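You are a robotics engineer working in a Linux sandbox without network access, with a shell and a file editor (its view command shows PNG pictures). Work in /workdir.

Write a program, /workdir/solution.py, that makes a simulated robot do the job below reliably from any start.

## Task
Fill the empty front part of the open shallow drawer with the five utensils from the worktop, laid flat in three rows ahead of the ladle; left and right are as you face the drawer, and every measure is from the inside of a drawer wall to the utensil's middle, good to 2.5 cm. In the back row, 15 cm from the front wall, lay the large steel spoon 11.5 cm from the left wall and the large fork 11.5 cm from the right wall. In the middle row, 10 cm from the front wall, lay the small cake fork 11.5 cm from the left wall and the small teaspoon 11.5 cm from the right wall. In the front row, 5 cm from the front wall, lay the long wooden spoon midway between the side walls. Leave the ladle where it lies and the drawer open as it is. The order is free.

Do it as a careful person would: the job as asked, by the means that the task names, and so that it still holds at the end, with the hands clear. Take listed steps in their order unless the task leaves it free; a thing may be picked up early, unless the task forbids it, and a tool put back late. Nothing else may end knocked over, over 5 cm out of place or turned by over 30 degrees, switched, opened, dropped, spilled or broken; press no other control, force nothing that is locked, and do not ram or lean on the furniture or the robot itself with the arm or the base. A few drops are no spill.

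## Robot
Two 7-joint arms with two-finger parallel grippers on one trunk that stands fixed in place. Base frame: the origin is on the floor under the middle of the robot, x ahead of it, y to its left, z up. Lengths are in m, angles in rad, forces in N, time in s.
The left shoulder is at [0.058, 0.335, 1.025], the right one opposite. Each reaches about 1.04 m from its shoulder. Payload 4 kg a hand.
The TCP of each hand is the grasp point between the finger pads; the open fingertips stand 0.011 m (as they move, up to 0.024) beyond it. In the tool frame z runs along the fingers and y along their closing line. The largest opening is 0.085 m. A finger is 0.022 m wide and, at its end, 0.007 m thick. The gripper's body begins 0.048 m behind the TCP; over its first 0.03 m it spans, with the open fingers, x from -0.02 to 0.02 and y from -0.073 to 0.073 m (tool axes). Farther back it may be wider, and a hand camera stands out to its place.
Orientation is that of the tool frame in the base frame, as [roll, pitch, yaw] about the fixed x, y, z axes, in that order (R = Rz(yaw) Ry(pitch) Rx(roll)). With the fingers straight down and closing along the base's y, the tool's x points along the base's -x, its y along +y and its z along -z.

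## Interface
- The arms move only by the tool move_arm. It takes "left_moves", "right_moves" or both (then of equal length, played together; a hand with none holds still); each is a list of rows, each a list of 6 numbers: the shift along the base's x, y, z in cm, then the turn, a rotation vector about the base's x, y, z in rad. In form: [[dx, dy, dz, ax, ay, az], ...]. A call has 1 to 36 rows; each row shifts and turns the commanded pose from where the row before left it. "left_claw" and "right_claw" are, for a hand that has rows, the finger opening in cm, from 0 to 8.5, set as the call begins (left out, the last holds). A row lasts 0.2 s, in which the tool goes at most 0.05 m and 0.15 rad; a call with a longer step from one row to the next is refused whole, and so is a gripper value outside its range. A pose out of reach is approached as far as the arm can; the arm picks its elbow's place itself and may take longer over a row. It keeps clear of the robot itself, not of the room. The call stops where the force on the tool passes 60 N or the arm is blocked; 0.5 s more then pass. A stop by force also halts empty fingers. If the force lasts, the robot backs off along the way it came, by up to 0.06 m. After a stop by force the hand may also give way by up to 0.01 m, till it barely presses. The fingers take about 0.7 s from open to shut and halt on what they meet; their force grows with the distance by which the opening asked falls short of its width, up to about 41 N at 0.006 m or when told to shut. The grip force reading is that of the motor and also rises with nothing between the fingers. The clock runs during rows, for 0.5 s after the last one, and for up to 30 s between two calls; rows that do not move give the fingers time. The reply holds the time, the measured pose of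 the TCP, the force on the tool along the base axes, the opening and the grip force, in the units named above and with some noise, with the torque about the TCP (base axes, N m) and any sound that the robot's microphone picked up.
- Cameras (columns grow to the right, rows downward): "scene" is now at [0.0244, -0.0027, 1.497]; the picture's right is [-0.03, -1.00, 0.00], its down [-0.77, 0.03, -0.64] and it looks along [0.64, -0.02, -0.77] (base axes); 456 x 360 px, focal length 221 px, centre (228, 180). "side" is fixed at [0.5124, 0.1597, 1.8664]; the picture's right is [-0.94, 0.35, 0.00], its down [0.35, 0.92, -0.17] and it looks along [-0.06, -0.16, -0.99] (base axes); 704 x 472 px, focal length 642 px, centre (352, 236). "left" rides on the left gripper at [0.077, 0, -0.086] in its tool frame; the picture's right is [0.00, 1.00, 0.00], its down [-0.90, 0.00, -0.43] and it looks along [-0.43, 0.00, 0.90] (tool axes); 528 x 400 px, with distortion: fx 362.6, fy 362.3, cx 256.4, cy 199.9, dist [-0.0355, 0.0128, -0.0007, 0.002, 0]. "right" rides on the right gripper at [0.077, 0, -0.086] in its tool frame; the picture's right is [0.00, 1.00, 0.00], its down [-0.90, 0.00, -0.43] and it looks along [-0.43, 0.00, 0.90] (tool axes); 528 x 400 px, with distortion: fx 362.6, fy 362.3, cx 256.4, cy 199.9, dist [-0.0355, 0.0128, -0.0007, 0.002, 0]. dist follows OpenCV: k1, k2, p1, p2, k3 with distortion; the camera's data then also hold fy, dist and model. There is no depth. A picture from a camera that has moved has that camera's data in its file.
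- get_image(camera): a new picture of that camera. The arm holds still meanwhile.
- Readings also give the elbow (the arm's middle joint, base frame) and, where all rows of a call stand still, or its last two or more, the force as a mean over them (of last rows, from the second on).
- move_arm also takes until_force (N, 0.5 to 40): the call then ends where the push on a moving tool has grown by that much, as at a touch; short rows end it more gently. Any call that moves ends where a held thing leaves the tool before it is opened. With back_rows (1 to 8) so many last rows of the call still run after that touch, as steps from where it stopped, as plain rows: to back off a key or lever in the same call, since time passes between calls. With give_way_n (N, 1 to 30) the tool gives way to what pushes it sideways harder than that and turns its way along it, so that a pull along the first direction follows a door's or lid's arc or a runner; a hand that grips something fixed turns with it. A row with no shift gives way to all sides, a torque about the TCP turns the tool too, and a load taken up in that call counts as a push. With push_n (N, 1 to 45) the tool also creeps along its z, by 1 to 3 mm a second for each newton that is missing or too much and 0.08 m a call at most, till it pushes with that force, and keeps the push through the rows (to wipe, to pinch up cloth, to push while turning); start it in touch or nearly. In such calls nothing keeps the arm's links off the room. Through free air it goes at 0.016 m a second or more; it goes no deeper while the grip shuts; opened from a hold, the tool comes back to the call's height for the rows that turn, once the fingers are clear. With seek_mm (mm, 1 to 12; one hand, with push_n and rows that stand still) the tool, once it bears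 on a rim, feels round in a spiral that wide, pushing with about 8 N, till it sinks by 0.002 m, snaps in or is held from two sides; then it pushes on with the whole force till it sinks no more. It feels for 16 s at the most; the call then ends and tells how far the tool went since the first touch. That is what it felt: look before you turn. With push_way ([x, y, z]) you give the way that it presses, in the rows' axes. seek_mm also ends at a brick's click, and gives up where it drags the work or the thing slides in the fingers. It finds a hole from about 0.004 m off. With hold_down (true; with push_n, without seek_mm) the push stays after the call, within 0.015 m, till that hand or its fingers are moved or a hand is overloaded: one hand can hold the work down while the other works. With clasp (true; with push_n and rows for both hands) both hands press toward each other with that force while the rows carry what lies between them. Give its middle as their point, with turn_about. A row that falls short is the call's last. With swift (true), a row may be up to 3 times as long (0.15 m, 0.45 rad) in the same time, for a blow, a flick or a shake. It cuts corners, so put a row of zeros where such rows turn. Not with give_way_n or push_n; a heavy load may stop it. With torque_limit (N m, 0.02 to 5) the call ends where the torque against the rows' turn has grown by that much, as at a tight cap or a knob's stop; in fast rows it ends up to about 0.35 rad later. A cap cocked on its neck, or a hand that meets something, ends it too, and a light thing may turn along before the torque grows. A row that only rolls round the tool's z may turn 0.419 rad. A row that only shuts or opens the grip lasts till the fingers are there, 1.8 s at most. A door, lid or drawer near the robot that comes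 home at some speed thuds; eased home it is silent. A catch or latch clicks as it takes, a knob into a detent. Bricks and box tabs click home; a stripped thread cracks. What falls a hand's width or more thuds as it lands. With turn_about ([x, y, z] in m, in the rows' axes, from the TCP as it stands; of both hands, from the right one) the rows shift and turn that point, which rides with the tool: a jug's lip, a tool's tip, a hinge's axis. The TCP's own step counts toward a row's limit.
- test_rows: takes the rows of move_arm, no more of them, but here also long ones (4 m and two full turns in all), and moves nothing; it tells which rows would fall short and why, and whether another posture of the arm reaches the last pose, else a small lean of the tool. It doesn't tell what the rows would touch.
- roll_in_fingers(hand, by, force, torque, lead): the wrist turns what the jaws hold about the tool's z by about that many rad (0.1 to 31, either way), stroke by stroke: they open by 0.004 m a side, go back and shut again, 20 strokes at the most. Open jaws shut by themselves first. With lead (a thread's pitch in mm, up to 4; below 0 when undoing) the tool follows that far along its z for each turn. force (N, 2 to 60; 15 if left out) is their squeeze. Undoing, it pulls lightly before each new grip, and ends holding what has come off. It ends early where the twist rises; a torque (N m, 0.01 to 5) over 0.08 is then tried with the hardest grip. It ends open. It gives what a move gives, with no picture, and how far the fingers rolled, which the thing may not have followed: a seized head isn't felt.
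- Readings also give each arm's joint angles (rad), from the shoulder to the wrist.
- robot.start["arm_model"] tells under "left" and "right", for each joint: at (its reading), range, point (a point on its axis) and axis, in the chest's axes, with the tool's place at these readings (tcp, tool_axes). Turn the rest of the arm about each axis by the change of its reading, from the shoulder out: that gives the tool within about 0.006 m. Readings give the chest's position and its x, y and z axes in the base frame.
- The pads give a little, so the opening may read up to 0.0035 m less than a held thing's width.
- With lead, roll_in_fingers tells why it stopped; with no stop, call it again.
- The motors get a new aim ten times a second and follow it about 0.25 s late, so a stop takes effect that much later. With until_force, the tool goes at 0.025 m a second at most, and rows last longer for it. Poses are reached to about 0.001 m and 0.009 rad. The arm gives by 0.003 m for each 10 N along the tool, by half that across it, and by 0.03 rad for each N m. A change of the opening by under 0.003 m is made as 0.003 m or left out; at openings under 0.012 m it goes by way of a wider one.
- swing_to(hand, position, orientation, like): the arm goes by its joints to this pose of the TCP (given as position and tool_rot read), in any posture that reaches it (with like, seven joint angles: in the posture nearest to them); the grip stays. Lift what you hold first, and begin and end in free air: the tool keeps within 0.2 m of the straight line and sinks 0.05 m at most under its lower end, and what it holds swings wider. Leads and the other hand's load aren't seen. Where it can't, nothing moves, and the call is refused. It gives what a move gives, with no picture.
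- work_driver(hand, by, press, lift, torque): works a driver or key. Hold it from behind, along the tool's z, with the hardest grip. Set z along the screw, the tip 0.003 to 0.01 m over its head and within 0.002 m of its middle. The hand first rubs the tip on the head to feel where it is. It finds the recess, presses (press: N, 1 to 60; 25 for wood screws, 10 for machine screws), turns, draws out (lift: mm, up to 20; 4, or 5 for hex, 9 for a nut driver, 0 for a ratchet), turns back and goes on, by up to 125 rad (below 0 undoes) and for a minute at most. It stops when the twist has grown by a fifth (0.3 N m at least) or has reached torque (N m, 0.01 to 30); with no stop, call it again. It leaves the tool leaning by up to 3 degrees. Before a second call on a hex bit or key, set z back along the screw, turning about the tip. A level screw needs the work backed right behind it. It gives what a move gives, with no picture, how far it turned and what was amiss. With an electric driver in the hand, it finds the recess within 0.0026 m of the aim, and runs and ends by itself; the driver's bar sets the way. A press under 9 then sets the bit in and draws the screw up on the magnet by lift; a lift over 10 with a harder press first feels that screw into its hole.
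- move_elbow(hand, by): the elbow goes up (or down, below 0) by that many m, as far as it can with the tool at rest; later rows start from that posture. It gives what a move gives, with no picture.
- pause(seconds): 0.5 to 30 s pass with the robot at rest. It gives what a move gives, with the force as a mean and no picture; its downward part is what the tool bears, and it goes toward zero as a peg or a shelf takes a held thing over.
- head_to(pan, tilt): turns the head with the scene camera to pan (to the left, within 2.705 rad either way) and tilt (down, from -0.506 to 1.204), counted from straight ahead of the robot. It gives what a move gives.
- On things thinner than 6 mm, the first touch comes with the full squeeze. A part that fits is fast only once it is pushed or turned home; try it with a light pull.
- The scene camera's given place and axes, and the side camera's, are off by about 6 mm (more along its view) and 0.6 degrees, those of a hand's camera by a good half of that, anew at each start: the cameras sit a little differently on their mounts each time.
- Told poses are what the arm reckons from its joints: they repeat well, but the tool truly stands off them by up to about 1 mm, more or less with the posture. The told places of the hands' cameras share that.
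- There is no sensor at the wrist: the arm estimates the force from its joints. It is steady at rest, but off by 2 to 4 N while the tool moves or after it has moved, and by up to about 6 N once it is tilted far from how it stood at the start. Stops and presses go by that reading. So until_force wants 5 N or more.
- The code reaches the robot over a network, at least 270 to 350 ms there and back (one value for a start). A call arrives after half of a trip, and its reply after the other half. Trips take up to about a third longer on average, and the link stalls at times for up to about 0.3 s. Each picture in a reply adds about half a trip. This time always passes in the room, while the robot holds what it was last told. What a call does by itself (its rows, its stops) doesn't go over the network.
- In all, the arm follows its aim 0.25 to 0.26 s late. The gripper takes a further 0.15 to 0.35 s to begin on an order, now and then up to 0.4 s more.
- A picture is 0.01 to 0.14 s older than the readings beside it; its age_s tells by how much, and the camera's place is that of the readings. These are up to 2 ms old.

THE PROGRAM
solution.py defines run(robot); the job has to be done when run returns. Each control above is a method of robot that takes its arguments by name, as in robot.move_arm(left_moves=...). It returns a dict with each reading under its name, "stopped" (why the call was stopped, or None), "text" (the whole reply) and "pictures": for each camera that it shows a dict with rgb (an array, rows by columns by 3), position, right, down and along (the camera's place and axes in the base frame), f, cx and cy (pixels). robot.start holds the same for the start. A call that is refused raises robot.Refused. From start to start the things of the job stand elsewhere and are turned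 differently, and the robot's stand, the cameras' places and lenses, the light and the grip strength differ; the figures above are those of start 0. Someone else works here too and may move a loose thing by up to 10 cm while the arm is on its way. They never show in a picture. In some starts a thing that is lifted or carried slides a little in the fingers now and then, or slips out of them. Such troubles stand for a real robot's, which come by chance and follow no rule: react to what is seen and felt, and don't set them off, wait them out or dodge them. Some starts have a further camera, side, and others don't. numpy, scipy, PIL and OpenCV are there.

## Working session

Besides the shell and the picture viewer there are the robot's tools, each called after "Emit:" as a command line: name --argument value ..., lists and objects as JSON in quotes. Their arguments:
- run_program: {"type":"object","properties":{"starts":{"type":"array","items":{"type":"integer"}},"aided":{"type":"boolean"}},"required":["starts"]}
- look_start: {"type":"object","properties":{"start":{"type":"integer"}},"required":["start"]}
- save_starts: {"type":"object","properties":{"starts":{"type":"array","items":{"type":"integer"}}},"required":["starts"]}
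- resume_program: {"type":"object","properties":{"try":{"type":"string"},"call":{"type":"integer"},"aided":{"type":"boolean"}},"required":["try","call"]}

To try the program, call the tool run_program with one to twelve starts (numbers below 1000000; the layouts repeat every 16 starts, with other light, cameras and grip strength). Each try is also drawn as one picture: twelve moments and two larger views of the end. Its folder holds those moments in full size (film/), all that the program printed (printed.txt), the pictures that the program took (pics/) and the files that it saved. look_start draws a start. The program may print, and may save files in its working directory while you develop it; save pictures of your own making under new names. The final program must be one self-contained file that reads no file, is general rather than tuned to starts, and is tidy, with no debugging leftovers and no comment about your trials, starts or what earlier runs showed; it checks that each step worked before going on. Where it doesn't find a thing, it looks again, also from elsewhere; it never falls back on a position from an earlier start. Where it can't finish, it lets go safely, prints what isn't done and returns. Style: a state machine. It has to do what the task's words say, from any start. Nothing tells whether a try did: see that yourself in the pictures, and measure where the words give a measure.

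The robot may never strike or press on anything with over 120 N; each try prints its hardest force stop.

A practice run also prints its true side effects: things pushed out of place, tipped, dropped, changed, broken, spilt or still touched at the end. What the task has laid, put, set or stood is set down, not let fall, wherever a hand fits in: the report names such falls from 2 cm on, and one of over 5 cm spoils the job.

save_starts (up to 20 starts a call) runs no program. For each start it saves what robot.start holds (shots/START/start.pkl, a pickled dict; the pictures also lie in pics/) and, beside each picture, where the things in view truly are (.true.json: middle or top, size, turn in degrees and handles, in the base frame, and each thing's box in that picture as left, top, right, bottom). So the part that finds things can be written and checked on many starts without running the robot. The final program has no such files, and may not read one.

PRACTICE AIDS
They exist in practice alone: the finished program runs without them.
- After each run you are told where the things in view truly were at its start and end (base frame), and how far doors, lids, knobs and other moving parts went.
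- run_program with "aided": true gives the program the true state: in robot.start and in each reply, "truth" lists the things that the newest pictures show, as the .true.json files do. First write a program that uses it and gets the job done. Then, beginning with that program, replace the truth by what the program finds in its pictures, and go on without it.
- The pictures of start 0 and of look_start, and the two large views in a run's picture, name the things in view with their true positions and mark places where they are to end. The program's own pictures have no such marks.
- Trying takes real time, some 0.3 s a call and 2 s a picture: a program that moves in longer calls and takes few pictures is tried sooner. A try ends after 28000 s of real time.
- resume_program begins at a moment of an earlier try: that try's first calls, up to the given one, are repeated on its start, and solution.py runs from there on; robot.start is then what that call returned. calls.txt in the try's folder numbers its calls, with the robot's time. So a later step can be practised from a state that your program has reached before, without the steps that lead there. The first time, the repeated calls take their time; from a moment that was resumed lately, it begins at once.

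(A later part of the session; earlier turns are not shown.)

```bash
cd /workdir && ls && wc -l src/* && cat src/10_models.py
```

```text
dev
pics
runs
shots
solution.py
src
start0
  211 src/10_models.py
  168 src/20_arm.py
  208 src/30_vision.py
  186 src/40_plan.py
  284 src/50_job.py
 1057 total
"""Lays the five utensils from the worktop in three rows in the open drawer.

The drawer and the utensils are found by fitting their outlines to the edges in the
hand cameras' pictures. A state machine then takes one utensil at a time, sets it down
by touch, and ends by measuring all five against the drawer's walls.

Lengths are in metres and angles in radians. A hand's pose is [x, y, z, yaw, roll, tilt]:
with roll and tilt zero the fingers point down and the camera is on the side `yaw`;
roll leans the hand about that direction, and tilt raises the camera's side.
"""
from dataclasses import dataclass, replace
from enum import Enum, auto
from functools import lru_cache
from itertools import count, product

import cv2
import numpy as np
from scipy.ndimage import map_coordinates
from scipy.optimize import minimize
from scipy.spatial.distance import cdist
from scipy.spatial.transform import Rotation

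UP = np.array([0.0, 0.0, 1.0])
FINGERS_DOWN = np.diag([1.0, -1.0, -1.0])

# The drawer's shape: inner half width, and its walls' heights over the floor and thicknesses.
HALF_WIDTH = 0.2265
SIDE_HEIGHT, SIDE_THICKNESS = 0.070, 0.009
FRONT_HEIGHT, FRONT_THICKNESS = 0.090, 0.019
WORKTOP_THICKNESS, TRIM_WIDTH = 0.040, 0.016
# The ladle may lie anywhere behind the back row, so the hand keeps out of this cylinder.
LADLE_DISTANCE, LADLE_RADIUS = 0.235, 0.033

FROM_SIDE_WALL = 0.115
WELL_PLACED, TOLERANCE, WELL_ALIGNED = 0.013, 0.025, np.radians(10)

WORKTOP_DEPTH = 0.40
CELL, DIRECTIONS = 0.002, 12
EDGE_CONTRAST, MIN_SCORE = 0.04, 0.4
# The outline of a fingertip as its camera sees it, from the middle of the pad's end, in tool axes.
FINGERTIP = np.array([(0.011, 0.0065, -0.012), (0.011, 0.0065, -0.003), (0.0104, 0.0065, -0.0017),
                      (0.0104, 0, -0.0017), (0.008, 0, 0), (-0.008, 0, 0), (-0.011, 0, -0.003),
                      (-0.011, 0, -0.022)])

FULL_OPENING = 0.085
RELEASE_GAP = 0.009
ARM_REACH, HAND_LENGTH = 0.715, 0.31
TRAVEL_HEIGHT = 0.035
HOVER_HEIGHT = 0.03
TOUCH_FORCE, PRESS_DEPTH = 6.0, 0.003
VIEW_DISTANCE, WIDE_VIEW_DISTANCE = 0.34, 0.42
AWKWARD = 6.0  # the cost of a plan from which on the utensil is first slid to a better place
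MAX_TRIES, MAX_STEPS = 12, 400


def wrap(angle, period=2 * np.pi):
    return (angle + period / 2) % period - period / 2


def heading(yaw):
    return np.array([np.cos(yaw), np.sin(yaw), 0.0])


def turn_about_z(yaw):
    return np.column_stack([heading(yaw), heading(yaw + np.pi / 2), UP])


def along_lines(corners, step):
    """Evenly spread points on a polyline, and its direction at each of them."""
    corners = np.asarray(corners, float)
    at = np.r_[0, np.cumsum(np.linalg.norm(np.diff(corners, axis=0), axis=1))]
    number = max(1, round(at[-1] / step))
    marks = (np.arange(number) + 0.5) * at[-1] / number
    piece = np.searchsorted(at, marks) - 1
    ways = (corners[piece + 1] - corners[piece]) / np.diff(at)[piece, None]
    return corners[piece] + ways * (marks - at[piece])[:, None], ways


# ---------------------------------------------------------------- the things


class Utensil:
    """A utensil's shape and its place in the drawer.

    `profile` lists (distance from the middle toward the head, half width, height) from the
    handle's end to the head's. `grips` lists (distance, width), the surest first: the steel
    handles are wedges that squeeze out of the fingertips, so the heads are gripped.
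    A utensil that `settles` rolls flat by itself when a leaning hand sets it down.
    """

    def __init__(self, name, row, side, profile, grips, settles=True):
        self.name, self.row, self.side = name, row, side
        self.grips, self.settles = grips, settles
        self.profile = np.array(profile, float)
        self.length = self.profile[-1, 0] - self.profile[0, 0]
        loop = np.vstack([self.profile, self.profile[::-1] * [1, -1, 1], self.profile[:1]])
        self.outline, self.ways = along_lines(loop, 0.002)
        head = self.outline[:, 0] > 0.17 * self.length
        self.parts = np.flatnonzero(head), np.flatnonzero(~head)


def oval(start, end, half_width, height):
    angles = np.linspace(0.25, np.pi - 0.15, 11)
    middle, radius = (start + end) / 2, (end - start) / 2
    return [(middle - radius * np.cos(a), half_width * np.sin(a), height) for a in angles]


def steel_handle(scale):
    return [(-0.0955 * scale, 0.004 * scale, 0.002), (-0.085 * scale, 0.008 * scale, 0.002),
            (0.025 * scale, 0.003 * scale, 0.009)]


def spoon_profile(scale):
    return steel_handle(scale) + oval(0.036 * scale, 0.0955 * scale, 0.019 * scale, 0.006)


def fork_profile(scale):
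    return steel_handle(scale) + [(0.043 * scale, 0.007 * scale, 0.004),
                                  (0.055 * scale, 0.012 * scale, 0.002),
                                  (0.095 * scale, 0.012 * scale, 0.004)]


# Back row first, so that the fingers never have to open between two laid rows.
UTENSILS = [
    Utensil("spoon", 0.15, 1, spoon_profile(1.0),
            [(0.063, 0.038), (0.053, 0.037), (0.078, 0.036)]),
    Utensil("fork", 0.15, -1, fork_profile(1.0),
            [(0.060, 0.024), (0.045, 0.024), (0.078, 0.024)]),
    Utensil("cake fork", 0.10, 1, fork_profile(0.763),
            [(0.047, 0.018), (0.035, 0.018), (0.058, 0.018), (0.0, 0.010)]),
    Utensil("teaspoon", 0.10, -1, spoon_profile(0.686),
            [(0.044, 0.026), (0.052, 0.026), (0.0, 0.010)]),
    Utensil("wooden spoon", 0.05, 0,
            [(-0.150, 0.003, 0.006), (-0.144, 0.0068, 0.006)] + oval(0.065, 0.1505, 0.024, 0.008),
            [(0.030, 0.013), (0.0, 0.013), (0.045, 0.013), (-0.03, 0.013)], settles=False),
]


@dataclass(frozen=True, eq=False)
class Sighting:
    """Where a utensil lies: its middle on the surface below it, and its head's direction."""
    utensil: Utensil
    middle: np.ndarray
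    yaw: float
    score: float = 0.0

    def point(self, distance):
        return self.middle + distance * heading(self.yaw)

    def outline(self):
        return self.middle + self.utensil.outline @ turn_about_z(self.yaw).T

    def shift_from(self, other):
        """How far the end that moved most lies from where it lay in the other sighting."""
        ends = (-self.utensil.length / 2, self.utensil.length / 2)
        return max(np.linalg.norm(self.point(s) - other.point(s)) for s in ends)

    def covers(self, other):
        """Whether much of this outline runs along the other's."""
        return np.mean(cdist(self.outline(), other.outline()).min(axis=1) < 0.004) > 0.4


@dataclass(frozen=True)
class Kitchen:
    """The drawer and the worktop. Local axes: from the middle of the front wall's inside,
    u toward the back, v to the left, and z as in the base frame."""
    x: float
    y: float
    yaw: float
    floor: float
    top: float
    edge: float

    def to_base(self, local):
        return np.asarray(local) @ turn_about_z(self.yaw).T + [self.x, self.y, 0.0]

    def to_local(self, points):
        return (np.asarray(points) - [self.x, self.y, 0.0]) @ turn_about_z(self.yaw)

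    def lifted(self, height):
        return replace(self, floor=self.floor + height, top=self.top + height)

    def in_drawer(self, point):
        return point[2] < (self.floor + self.top) / 2

    def goal(self, utensil):
        return self.to_base([utensil.row, utensil.side * (HALF_WIDTH - FROM_SIDE_WALL), self.floor])

    def misplacement(self, sighting):
        """Distance from the utensil's goal, and its angle to the row."""
        if not self.in_drawer(sighting.middle):
            return np.inf, np.inf
        distance = np.linalg.norm((sighting.middle - self.goal(sighting.utensil))[:2])
        return distance, abs(wrap(sighting.yaw - self.yaw - np.pi / 2, np.pi))

    def clearances(self, points):
        """Least distances of points in or over the drawer from the furniture and from the ladle."""
        local = self.to_local(points).reshape(-1, 3)
        local[:, 1] = np.abs(local[:, 1])
        boxes = [((-FRONT_THICKNESS, -1, 0), (0, 1, self.floor + FRONT_HEIGHT)),
                 ((0, HALF_WIDTH, 0), (1, HALF_WIDTH + SIDE_THICKNESS, self.floor + SIDE_HEIGHT)),
                 ((self.edge, -1, self.top - WORKTOP_THICKNESS), (1, 1, self.top))]
        least = np.inf
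        for low, high in boxes:
            out = np.maximum(low - local, local - high)
            signed = np.linalg.norm(np.maximum(out, 0), axis=1) + np.minimum(out.max(axis=1), 0)
            least = min(least, signed.min())
        ladle = np.hypot(local[:, 0] - LADLE_DISTANCE, local[:, 2] - self.floor - LADLE_RADIUS)
        return least, ladle.min() - LADLE_RADIUS
```

```bash
cd /workdir && cat src/20_arm.py src/40_plan.py
```

```text
# ---------------------------------------------------------------- the arms


class Blocked(Exception):
    """A move was stopped or fell short."""


class Dropped(Exception):
    """The held utensil has left the fingers."""


def tool_axes(pose):
    yaw, roll, tilt = pose[3:]
    return Rotation.from_euler("ZXY", [yaw, roll, -tilt]).as_matrix() @ FINGERS_DOWN


def tip_depth(opening):
    """How far the fingertips stand beyond the TCP; they swing on links 57 mm long."""
    return np.sqrt(0.0568 ** 2 - (opening / 2 - 0.0054) ** 2) - 0.0327


@lru_cache(maxsize=None)
def hand_points(opening):
    """Points on the fingers, the hand's body and its camera, in tool axes."""
    half, tip = opening / 2, tip_depth(opening)
    finger = [(0.011, half + 0.007, tip), (0.011, half + 0.014, tip - 0.02),
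              (0.014, half + 0.018, tip - 0.04), (0.018, half + 0.032, tip - 0.05),
              (0.020, 0.068, -0.072), (0.020, 0.066, -0.085), (0.035, 0.040, -0.095),
              (0.035, 0.040, -0.2)]
    body = [(0.02, 0, -0.048), (0.045, 0, -0.08), (0.045, 0, -0.2)]
    camera = [(0.045, 0.024, -0.10), (0.098, 0.024, -0.075), (0.11, 0.024, -0.105)]
    finger, body, camera = (along_lines(part, 0.005)[0] for part in (finger, body, camera))
    return np.vstack([finger * [a, b, 1] for a in (1, -1) for b in (1, -1)]
                     + [body, body * [-1, 1, 1], camera, camera * [1, -1, 1]])


def touching_pose(point, angles, opening):
    """The pose with the fingers round a utensil lying at `point`, one tip on its surface."""
    x, y, z = tool_axes([0, 0, 0, *angles]).T
    tips_height = 0.011 * abs(x[2]) + (opening / 2 + 0.007) * abs(y[2])
    tips = point + 0.004 * UP + z * (tips_height - 0.004) / z[2]
    return np.r_[tips - z * tip_depth(opening), angles]


def pressing_pose(point, angles):
    """The pose with the lowest edge of the shut fingertips at `point`."""
    axes = tool_axes([0, 0, 0, *angles])
    edge = np.r_[-np.sign(axes[2, :2].round(3)) * [0.011, 0.007], tip_depth(0.0)]
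    return np.r_[point - axes @ edge, angles]


def lifted(pose, height):
    return pose + np.r_[UP * height, 0, 0, 0]


def drawn_back(pose, height):
    """The pose this much higher, following the hand's lean toward or away from the robot."""
    fingers = tool_axes(pose)[:, 2]
    return pose + height * np.array([fingers[0] / fingers[2], 0, 1, 0, 0, 0])


class Arm:
    def __init__(self, robot, name):
        self.robot, self.name = robot, name
        self.side = 1 if name == "left" else -1
        # With the camera on the inner side, the wrist can turn far either way.
        self.inward = -self.side * np.pi / 2
        self.shoulder = np.add(robot.start["chest position"],
                               robot.start["arm_model"][name]["point"][1])
        self.holding = False
        self.camera_shift = np.zeros(3)
        self.read(robot.start)

    def read(self, reply):
        self.axes = Rotation.from_euler("xyz", reply[self.name + "_tool_rot"]).as_matrix()
        yaw, roll, pitch = Rotation.from_matrix(self.axes @ FINGERS_DOWN).as_euler("ZXY")
        self.pose = np.r_[reply[self.name + "_position"], self.near_inward(yaw), roll, -pitch]
        self.opening = reply[self.name + "_gripper_width"]
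        self.squeeze = reply[self.name + "_grasp_force"]

    def near_inward(self, yaw):
        return self.inward + wrap(yaw - self.inward)

    def overreach(self, pose):
        """By how much the wrist would be too far from the shoulder."""
        wrist = pose[:3] - HAND_LENGTH * tool_axes(pose)[:, 2]
        return np.linalg.norm(wrist - self.shoulder) - ARM_REACH

    def send(self, rows, opening=None, **options):
        options[self.name + "_moves"] = [[float(value) for value in row] for row in rows]
        if opening is not None:
            options[self.name + "_claw"] = float(np.clip(opening * 100, 0, FULL_OPENING * 100))
        reply = self.robot.move_arm(**options)
        self.read(reply)
        stopped = reply["stopped"] or ""
        if self.holding and ("left the tool" in stopped or self.opening < 0.004):
            self.holding = False
            raise Dropped("the utensil slipped out of the fingers")
        return stopped

    @staticmethod
    def rows_through(path):
        turns = Rotation.from_matrix([tool_axes(pose) for pose in path])
        return np.hstack([np.diff(np.array(path)[:, :3], axis=0) * 100,
                          (turns[1:] * turns[:-1].inv()).as_rotvec()])

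    def move(self, *goals, opening=None, exact=True):
        """Goes through the goals, starting and stopping gently at each."""
        stride = 0.02 if self.holding else 0.03
        path = [self.pose]
        for goal in goals:
            start, change = path[-1], goal - path[-1]
            steps = int(max(np.linalg.norm(change[:3]) / stride, np.abs(change[3:]).sum() / 0.09)) + 1
            path += [start + change * (3 - 2 * k) * k * k for k in np.arange(1, steps + 1) / steps]
        rows = self.rows_through(path)
        for first in range(0, len(rows), 36):
            stopped = self.send(rows[first:first + 36], opening)
            if stopped:
                raise Blocked(stopped)
        miss = self.pose - goals[-1]
        if exact and (np.linalg.norm(miss[:3]) > 0.008 or np.abs(miss[3:]).max() > 0.06):
            raise Blocked("the pose is out of reach")

    def nudge(self, height):
        """Shifts the commanded pose up or down, also against a surface."""
        self.send(self.rows_through([self.pose, lifted(self.pose, height)]))

    def press_on(self, pose):
        """Creeps down through the pose until the hand is borne, and leaves it pressing lightly.

        The force reading can feign a touch, so a touch counts only if a small push further
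        does not lower the hand. Tells whether there was one.
        """
        for _ in range(5):
            path = [self.pose]
            for goal in (lifted(pose, 0.008), lifted(pose, -0.015)):
                if goal[2] < self.pose[2] - 0.001:
                    steps = min(18, int(np.linalg.norm((goal - path[-1])[:3]) / 0.004) + 1)
                    path += list(np.linspace(path[-1], goal, steps + 1)[1:])
            if len(path) == 1 or not self.send(self.rows_through(path), until_force=TOUCH_FORCE):
                return False
            height = self.pose[2]
            self.nudge(-PRESS_DEPTH)
            if height - self.pose[2] < 0.6 * PRESS_DEPTH:
                return True
        return False

    def set_opening(self, opening):
        return self.send([np.zeros(6)], opening)

    def park(self):
        self.move(np.array([0.30, 0.50 * self.side, 1.12, self.inward, 0, 0]), opening=FULL_OPENING)

    def look(self):
        return View(self.robot.get_image(camera=self.name)["pictures"][self.name], self)

    def viewing_pose(self, point, distance, yaw=None):
        """A pose within reach from which the camera looks at a point from nearly above."""
        yaw = self.inward if yaw is None else yaw
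        options = []
        for roll, tilt in product(np.radians(range(-35, 36, 5)), np.radians([-10, 0, 10, 20, 30])):
            axes = tool_axes([0, 0, 0, yaw, roll, tilt])
            sight = axes @ [-0.38, 0, 0.925]
            pose = np.r_[point - distance * sight - axes @ [0.077, 0, -0.086], yaw, roll, tilt]
            options.append((100 * max(self.overreach(pose), 0) + sight[2], pose))
        return min(options, key=lambda option: option[0])[1]


# ---------------------------------------------------------------- planning


@dataclass(frozen=True, eq=False)
class Plan:
    """How one arm takes a utensil and lays it down again."""
    arm: Arm
    distance: float  # of the grip from the utensil's middle, toward its head
    width: float
    opening: float
    flipped: bool  # the camera is on the handle's side
    pick: np.ndarray
    cost: float
    goal: np.ndarray = None
    place: np.ndarray = None


def shortfall(have, want):
    """A cost that grows quickly as a clearance falls under what is wanted."""
    return (np.maximum(want - have, 0) / 0.004) ** 2


def tightness(kitchen, pose, opening, heights=(0, 0.025, 0.05, 0.075, 0.1)):
    """The cost of the hand's nearness to things on its way down to a pose in the drawer."""
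    points = hand_points(opening) @ tool_axes(pose).T
    furniture, ladle = kitchen.clearances([points + drawn_back(pose, h)[:3] for h in heights])
    return shortfall(furniture, 0.015) + min(shortfall(ladle, 0.01), AWKWARD)


def finger_clearance(point, yaw, opening, neighbours):
    """Distance between the open fingers' footprint and the other utensils."""
    local = np.abs((neighbours - point) @ turn_about_z(yaw))[:, :2]
    return (local - [0.012, opening / 2 + 0.010]).max(axis=1).min(initial=1.0)


def outlines_beside(kitchen, point, sightings):
    """Points on the outlines of the utensils that lie on the same surface as the point."""
    return np.vstack([np.empty((0, 3))] + [
        sighting.outline() for sighting in sightings
        if kitchen.in_drawer(sighting.middle) == kitchen.in_drawer(point)])


def ways_to_pick(kitchen, arms, sighting, neighbours, failed_grips):
    """Every arm, grip and lean by which the utensil can be taken, as plans without a goal."""
    for rank, (distance, width) in enumerate(sighting.utensil.grips):
        point = sighting.point(distance)
        crowding, opening = min(
            (shortfall(finger_clearance(point, sighting.yaw, width + gap, neighbours), 0.005)
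             + 0.2 * shortfall(gap, 0.018), width + gap) for gap in (0.009, 0.012, 0.015, 0.018))
        grip_cost = 0.5 * rank + crowding + 1.5 * failed_grips.count(distance)
        if not kitchen.in_drawer(point):
            grip_cost += shortfall(kitchen.to_local(point)[0], kitchen.edge + 0.005)
        for arm, flipped in product(arms, (False, True)):
            yaw = arm.near_inward(sighting.yaw + flipped * np.pi)
            if abs(yaw - arm.inward) > np.radians(100):
                continue
            for roll, tilt in product(np.radians(range(-24, 25, 4)), np.radians(range(-24, 25, 8))):
                pick = touching_pose(point, (yaw, roll, tilt), opening)
                overreach = arm.overreach(drawn_back(pick, TRAVEL_HEIGHT))
                # A lean lifts part of the fingertips off the surface, the more so on a wide grip.
                cost = (grip_cost + shortfall(-overreach, 0.0) + 2 * overreach
                        + abs(tilt) + (3 * tilt) ** 2
                        + 2 * abs(roll) + (roll * (width + 0.007) / 0.004) ** 2)
                yield Plan(arm, distance, width, opening, flipped, pick, cost)


def way_to_place(kitchen, plan, goal, rolls):
    """The cost and pose of laying a utensil down, rolled no more than the furniture demands."""
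    yaw = plan.arm.inward + kitchen.yaw
    point = goal + heading(yaw) * (-plan.distance if plan.flipped else plan.distance)
    options = []
    for roll in rolls:
        place = touching_pose(point, (yaw, roll, plan.pick[5]), plan.width)
        cost = shortfall(-plan.arm.overreach(place), 0.0) + 2 * abs(roll)
        if kitchen.in_drawer(goal):
            cost += tightness(kitchen, place, plan.width + RELEASE_GAP)
        options.append((cost, place))
    return min(options, key=lambda option: option[0])


def best_plan(kitchen, picks, sighting, goal):
    best, placings = None, {}
    for plan in picks:
        if best is not None and plan.cost > min(best.cost, AWKWARD):
            break
        rolls = np.radians(range(-24, 25, 4)) if sighting.utensil.settles else [plan.pick[4]]
        key = plan.arm.name, plan.distance, plan.flipped, plan.pick[5], rolls[0]
        if key not in placings:
            placings[key] = way_to_place(kitchen, plan, goal, rolls)
        cost, place = placings[key]
        if kitchen.in_drawer(sighting.middle):
            halfway = lifted((plan.pick + place) / 2, TRAVEL_HEIGHT)
            cost += 0.6 * max(tightness(kitchen, plan.pick, plan.opening),
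                              tightness(kitchen, halfway, plan.width, [0]))
        if best is None or plan.cost + cost < best.cost:
            best = replace(plan, cost=plan.cost + cost, goal=goal, place=place)
    return best


def free_spot(kitchen, sighting, others):
    """A place at the worktop's front where a utensil can lie along the edge, clear of others."""
    def cost(spot):
        outline = Sighting(sighting.utensil, spot, kitchen.yaw - np.pi / 2).outline()
        gap = cdist(outline, outlines_beside(kitchen, spot, others)).min(initial=1.0)
        return shortfall(gap, 0.03) + np.linalg.norm(spot - sighting.middle)

    return min((kitchen.to_base([kitchen.edge + 0.055, v, kitchen.top])
                for v in (-0.3, -0.2, -0.12, 0.12, 0.2, 0.3)), key=cost)


def make_plan(kitchen, arms, sighting, others, failed_grips):
    """The best way to lay a utensil at its goal. One that does not settle has to be taken with
    the lean with which it is laid; if it lies too far off for that, it is first brought nearer."""
    neighbours = outlines_beside(kitchen, sighting.middle, others)
    picks = sorted(ways_to_pick(kitchen, arms, sighting, neighbours, failed_grips),
                   key=lambda plan: plan.cost)
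    plan = best_plan(kitchen, picks, sighting, kitchen.goal(sighting.utensil))
    if plan.cost > AWKWARD and not (sighting.utensil.settles or kitchen.in_drawer(sighting.middle)):
        return best_plan(kitchen, picks, sighting, free_spot(kitchen, sighting, others))
    return plan


def brink_pose(kitchen, arm, over):
    """The last pose above the worktop, as nearly behind the pose over the goal as reach allows."""
    _, v, z = kitchen.to_local(over[:3])
    for shift in np.arange(0, 0.15, 0.01):
        pose = np.r_[kitchen.to_base([kitchen.edge + 0.04, v + shift * arm.side, z]), over[3:]]
        if arm.overreach(pose) < 0:
            break
    return pose


def roomier_shift(kitchen, sighting, neighbours):
    """A short shift after which there is room for the hand at the utensil's grip."""
    in_drawer = kitchen.in_drawer(sighting.middle)
    distance, width = sighting.utensil.grips[0]
    best_u = np.clip(sighting.utensil.row, 0.09, 0.125) if in_drawer else kitchen.edge + 0.08

    def cost(shift):
        point, outline = sighting.point(distance) + shift, sighting.outline() + shift
        u, v, _ = kitchen.to_local(point)
        total = 200 * max(abs(u - best_u) - 0.015, 0) + 10 * np.linalg.norm(shift)
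        total += min(shortfall(finger_clearance(point, sighting.yaw, width + 0.015, neighbours), 0.005), 4)
        total += min(shortfall(cdist(outline, neighbours).min(initial=1.0), 0.008), 2)
        if in_drawer:
            local = kitchen.to_local(outline)
            total += (100 * max(abs(v) - 0.15, 0) + 3 * shortfall(local[:, 0].min(), 0.008)
                      + 3 * shortfall(HALF_WIDTH - np.abs(local[:, 1]).max(), 0.008))
        return total

    steps = np.arange(-0.06, 0.061, 0.015)
    return min((np.array([x, y, 0.0]) for x, y in product(steps, steps) if np.hypot(x, y) > 0.02),
               key=cost)


def plan_slide(kitchen, arms, sighting, others):
    """The arm and the two poses by which shut fingertips slide a utensil to a roomier place."""
    neighbours = outlines_beside(kitchen, sighting.middle, others)
    shift = np.r_[roomier_shift(kitchen, sighting, neighbours), 0, 0, 0]
    leans = [(0, 0)] + [pair for lean in (-0.45, -0.3, -0.15, 0.15, 0.3, 0.45)
                        for pair in ((lean, 0), (0, lean))]
    options = []
    for share in (0.0, -0.15, -0.3, -0.42, 0.33):
        point = sighting.point(share * sighting.utensil.length)
        point_cost = 3 * abs(share) + shortfall(cdist([point], neighbours).min(initial=1.0), 0.016)
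        if not kitchen.in_drawer(point):
            point_cost += shortfall(kitchen.to_local(point)[0], kitchen.edge + 0.01)
        for arm, turn, (roll, tilt) in product(arms, np.radians([-90, -45, 0, 45, 90]), leans):
            pose = pressing_pose(point + 0.006 * UP, (arm.inward + turn, roll, tilt))
            overreach = arm.overreach(drawn_back(pose, TRAVEL_HEIGHT))
            cost = (point_cost + shortfall(-overreach, 0.0) + 2 * overreach
                    + 4 * abs(roll + tilt) + 0.2 * abs(turn))
            options.append((cost, arm, pose))

    best = (np.inf, None, None)
    for cost, arm, pose in sorted(options, key=lambda option: option[0]):
        if cost > best[0]:
            break
        if kitchen.in_drawer(sighting.middle):
            cost += max(tightness(kitchen, end, 0.0) for end in (pose, pose + shift))
        if cost < best[0]:
            best = cost, arm, pose
    cost, arm, pose = best
    return (arm, pose, pose + shift) if cost < 3 * AWKWARD else None
```

```bash
cd /workdir && cat src/50_job.py
```

```text
# ---------------------------------------------------------------- the job


class State(Enum):
    FIND_DRAWER = auto()
    SURVEY = auto()
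    CHOOSE = auto()
    APPROACH = auto()
    SLIDE = auto()
    GRIP = auto()
    CARRY = auto()
    SET_DOWN = auto()
    CHECK = auto()
    SEARCH = auto()
    RECOVER = auto()
    INSPECT = auto()
    FINISH = auto()
    END = auto()


class Job:
    """Each state is the method of its name, and returns the state that comes next."""

    def __init__(self, robot):
        self.robot = robot
        self.arms = [Arm(robot, "left"), Arm(robot, "right")]
        self.arm = None  # the one at work; the other is parked
        self.kitchen = None
        self.seen = {}
        self.tries = dict.fromkeys(UTENSILS, 0)
        self.failed_grips = {utensil: [] for utensil in UTENSILS}
        self.utensil = self.plan = None
        self.inspected = False

    def run(self):
        state = State.FIND_DRAWER
        for step in count():
            if state is State.END:
                return
            if step >= MAX_STEPS and not (self.arm and self.arm.holding):
                state = State.FINISH
            try:
                state = getattr(self, state.name.lower())()
            except (Blocked, Dropped, self.robot.Refused) as trouble:
                print(f"{state.name}: {trouble}")
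                state = State.RECOVER if self.kitchen else State.FINISH

    # ------------------------------------------------------------ helpers

    def use(self, arm):
        if self.arm not in (None, arm):
            self.rise()
            self.arm.park()
        self.arm = arm

    def nearer_arm(self, point):
        """The arm on the point's side, or the one at work if the point is near the middle."""
        return self.arms[0] if point[1] > -0.06 * self.arm.side else self.arms[1]

    def rise(self):
        """Draws the hand back until it is well over the worktop."""
        height = self.kitchen.top + 0.08 - self.arm.pose[2] if self.kitchen else 0
        if height > 0.002:
            self.arm.move(drawn_back(self.arm.pose, height), exact=False)

    def view_of(self, point, distance, yaw=None):
        self.rise()
        self.arm.move(self.arm.viewing_pose(point, distance, yaw), opening=FULL_OPENING, exact=False)
        return self.arm.look()

    def note(self, view):
        """Notes the utensils that a view shows, and returns them."""
        sightings = find_utensils(view, self.kitchen)
        self.seen.update({sighting.utensil: sighting for sighting in sightings})
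        return [sighting.utensil for sighting in sightings]

    def look_at(self, point, yaw=None):
        return self.note(self.view_of(point, VIEW_DISTANCE, yaw))

    def sweep(self, places, wanted):
        """Looks at one place after the other until the wanted utensils have been seen."""
        for place in places:
            if all(utensil in self.seen for utensil in wanted):
                break
            self.use(self.nearer_arm(place))
            self.look_at(place)

    def drawer_view(self, kitchen, spread):
        """A view of the working arm's half of the drawer, with its front and side walls."""
        middle = kitchen.to_base([0.11, spread * self.arm.side, kitchen.floor])
        return self.view_of(middle, WIDE_VIEW_DISTANCE)

    def others(self):
        return [other for other in self.seen.values() if other.utensil is not self.utensil]

    def replan(self):
        self.plan = make_plan(self.kitchen, self.arms, self.seen[self.utensil], self.others(),
                              self.failed_grips[self.utensil])
        self.use(self.plan.arm)

    def descend_over(self, pose, opening):
        """Brings the empty hand from above the worktop's level to just over a pose."""
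        over = drawn_back(pose, self.kitchen.top + 0.08 - pose[2])
        self.arm.move(over, drawn_back(pose, HOVER_HEIGHT), opening=opening)

    def is_laid(self, utensil, margin):
        if utensil not in self.seen:
            return False
        distance, angle = self.kitchen.misplacement(self.seen[utensil])
        return distance <= margin and angle <= WELL_ALIGNED

    def lower_and_release(self, place):
        """Sets the held utensil down by touch; tells whether it met a surface."""
        arm = self.arm
        if not arm.press_on(place):
            return False
        arm.nudge(PRESS_DEPTH + 0.001)
        arm.holding = False
        arm.set_opening(arm.opening + RELEASE_GAP)
        arm.move(lifted(arm.pose, 0.008), drawn_back(place, HOVER_HEIGHT), exact=False)
        return True

    # ------------------------------------------------------------ states

    def find_drawer(self):
        for arm in self.arms:
            arm.park()
        for pan, tilt, spread in ((0.0, 0.95, 0.12), (0.25, 1.1, 0.17), (-0.25, 0.8, 0.07)):
            self.robot.head_to(pan=pan, tilt=tilt)
            overview = View(self.robot.get_image(camera="scene")["pictures"]["scene"])
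            guess = locate_kitchen(overview)
            views = []
            for arm in self.arms:
                self.use(arm)
                worktop = guess.to_base([guess.edge + 0.12, (spread + 0.04) * arm.side, guess.top])
                pair = [self.drawer_view(guess, spread), self.view_of(worktop, VIEW_DISTANCE)]
                calibrate_camera(arm, pair)
                views += pair
            self.kitchen = fit_kitchen(views, guess)
            if self.kitchen:
                for view in views:
                    self.note(view)
                return State.SURVEY
        return State.FINISH

    def survey(self):
        self.sweep([self.kitchen.to_base([self.kitchen.edge + 0.14, v, self.kitchen.top])
                    for v in (-0.06, 0.06, 0.28, -0.28)], UTENSILS)
        return State.CHOOSE

    def choose(self):
        open_jobs = [utensil for utensil in UTENSILS
                     if not self.is_laid(utensil, WELL_PLACED) and self.tries[utensil] < MAX_TRIES]
        if not open_jobs:
            return State.FINISH if self.inspected else State.INSPECT
        if self.utensil not in open_jobs:
            self.utensil = open_jobs[0]
        self.inspected = False
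        self.tries[self.utensil] += 1
        return State.APPROACH if self.utensil in self.seen else State.SEARCH

    def approach(self):
        """Looks at the utensil from above, then again from just over the grip, as it may be moved."""
        self.replan()
        if self.utensil not in self.look_at(self.seen[self.utensil].middle, self.plan.pick[3]):
            return State.SEARCH
        if self.is_laid(self.utensil, WELL_PLACED):
            return State.CHOOSE
        self.replan()
        sighting, plan = self.seen[self.utensil], self.plan
        if plan.cost > AWKWARD:
            return State.SLIDE
        self.descend_over(plan.pick, plan.opening)
        nearby = follow_utensil(self.arm.look(), sighting)
        if nearby is None:
            print(f"The {self.utensil.name} is no longer where it was.")
            return State.CHOOSE
        self.seen[self.utensil] = nearby
        point = nearby.point(plan.distance)
        angles = plan.pick[3:] + [wrap(nearby.yaw - sighting.yaw), 0, 0]
        self.plan = replace(plan, pick=touching_pose(point, angles, plan.opening))
        return State.GRIP

    def slide(self):
        """Slides a utensil that cannot be gripped where it lies, under a light fingertip."""
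        sighting = self.seen[self.utensil]
        way = plan_slide(self.kitchen, self.arms, sighting, self.others())
        if way is None:
            print(f"The {self.utensil.name} lies out of the hands' reach.")
            self.tries[self.utensil] = MAX_TRIES
            return State.CHOOSE
        arm, start, end = way
        self.use(arm)
        self.descend_over(start, 0.0)
        if arm.press_on(start):
            arm.nudge(0.001)
            arm.send(arm.rows_through(np.linspace(start, end, 13)))
            arm.move(lifted(arm.pose, 0.012), exact=False)
            self.seen[self.utensil] = replace(sighting, middle=sighting.middle + (end - start)[:3])
        self.failed_grips[self.utensil].clear()
        return State.CHOOSE

    def grip(self):
        arm, plan = self.arm, self.plan
        arm.move(drawn_back(plan.pick, 0.016))
        if arm.press_on(plan.pick):
            error = arm.pose[2] - plan.pick[2]
            if abs(plan.pick[4]) > 0.01:
                # The fingers close in the rolled plane, so the lower one has to follow the surface.
                arm.nudge((plan.width - plan.opening) / 2 * abs(np.sin(plan.pick[4])))
            arm.set_opening(0.0)
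            if abs(arm.opening - plan.width + 0.001) < 0.004:
                arm.holding = True
                return State.CARRY
            arm.nudge(PRESS_DEPTH + 0.002)
            arm.set_opening(plan.opening)
        print(f"The grip on the {self.utensil.name} failed.")
        self.failed_grips[self.utensil].append(plan.distance)
        return State.CHOOSE

    def carry(self):
        """Carries the utensil low, and leaves the worktop only where the drawer is below."""
        arm, plan, kitchen = self.arm, self.plan, self.kitchen
        level = self.seen[self.utensil].middle[2] - plan.goal[2] + TRAVEL_HEIGHT
        arm.move(lifted(plan.pick, 0.012), drawn_back(plan.pick, TRAVEL_HEIGHT), exact=False)
        over = drawn_back(plan.place, level)
        if level > 2 * TRAVEL_HEIGHT:
            brink = brink_pose(kitchen, arm, over)
            arm.move(brink, exact=False)
            over[:3] += heading(kitchen.yaw + np.pi / 2) * (
                kitchen.to_local(brink[:3])[1] - kitchen.to_local(over[:3])[1])
        arm.move(over, drawn_back(plan.place, HOVER_HEIGHT))
        return State.SET_DOWN

    def set_down(self):
        if not self.lower_and_release(self.plan.place):
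            raise Blocked("nothing was felt under the utensil")
        return State.CHECK

    def check(self):
        del self.seen[self.utensil]
        return State.CHOOSE if self.utensil in self.look_at(self.plan.goal) else State.SEARCH

    def search(self):
        """Looks for a lost utensil in the drawer and on the worktop, nearest to the hand first."""
        kitchen, hand = self.kitchen, self.arm.pose[:3]
        self.seen.pop(self.utensil, None)
        shift = 0.03 * (self.tries[self.utensil] % 3 - 1)
        places = [kitchen.to_base([0.11, v + shift, kitchen.floor]) for v in (-0.12, 0.0, 0.12)]
        places += [kitchen.to_base([kitchen.edge + u, v + shift, kitchen.top])
                   for u in (0.1, 0.2) for v in (-0.33, -0.2, -0.07, 0.07, 0.2, 0.33)]
        self.sweep(sorted(places, key=lambda place: np.linalg.norm((place - hand)[:2])), [self.utensil])
        if self.utensil not in self.seen:
            self.tries[self.utensil] += MAX_TRIES // 3
        return State.CHOOSE

    def recover(self):
        """After a slip or a stop: puts back what is still held, and looks where things lie."""
        arm = self.arm
        self.rise()
        if arm.holding:
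            self.descend_over(self.plan.pick, None)
            self.lower_and_release(self.plan.pick)
        return State.SEARCH if self.utensil else State.CHOOSE

    def inspect(self):
        """Measures the drawer and everything in it anew."""
        for arm in sorted(self.arms, key=lambda arm: arm is not self.arm):
            self.use(arm)
            self.note(self.drawer_view(self.kitchen, 0.07))
        self.inspected = True
        return State.CHOOSE

    def finish(self):
        if self.arm:
            self.rise()
            self.arm.park()
        missing = [utensil.name for utensil in UTENSILS if not self.is_laid(utensil, TOLERANCE)]
        print("Not laid in place: " + ", ".join(missing) if missing else "All five utensils are laid.")
        return State.END


def run(robot):
    Job(robot).run()
```

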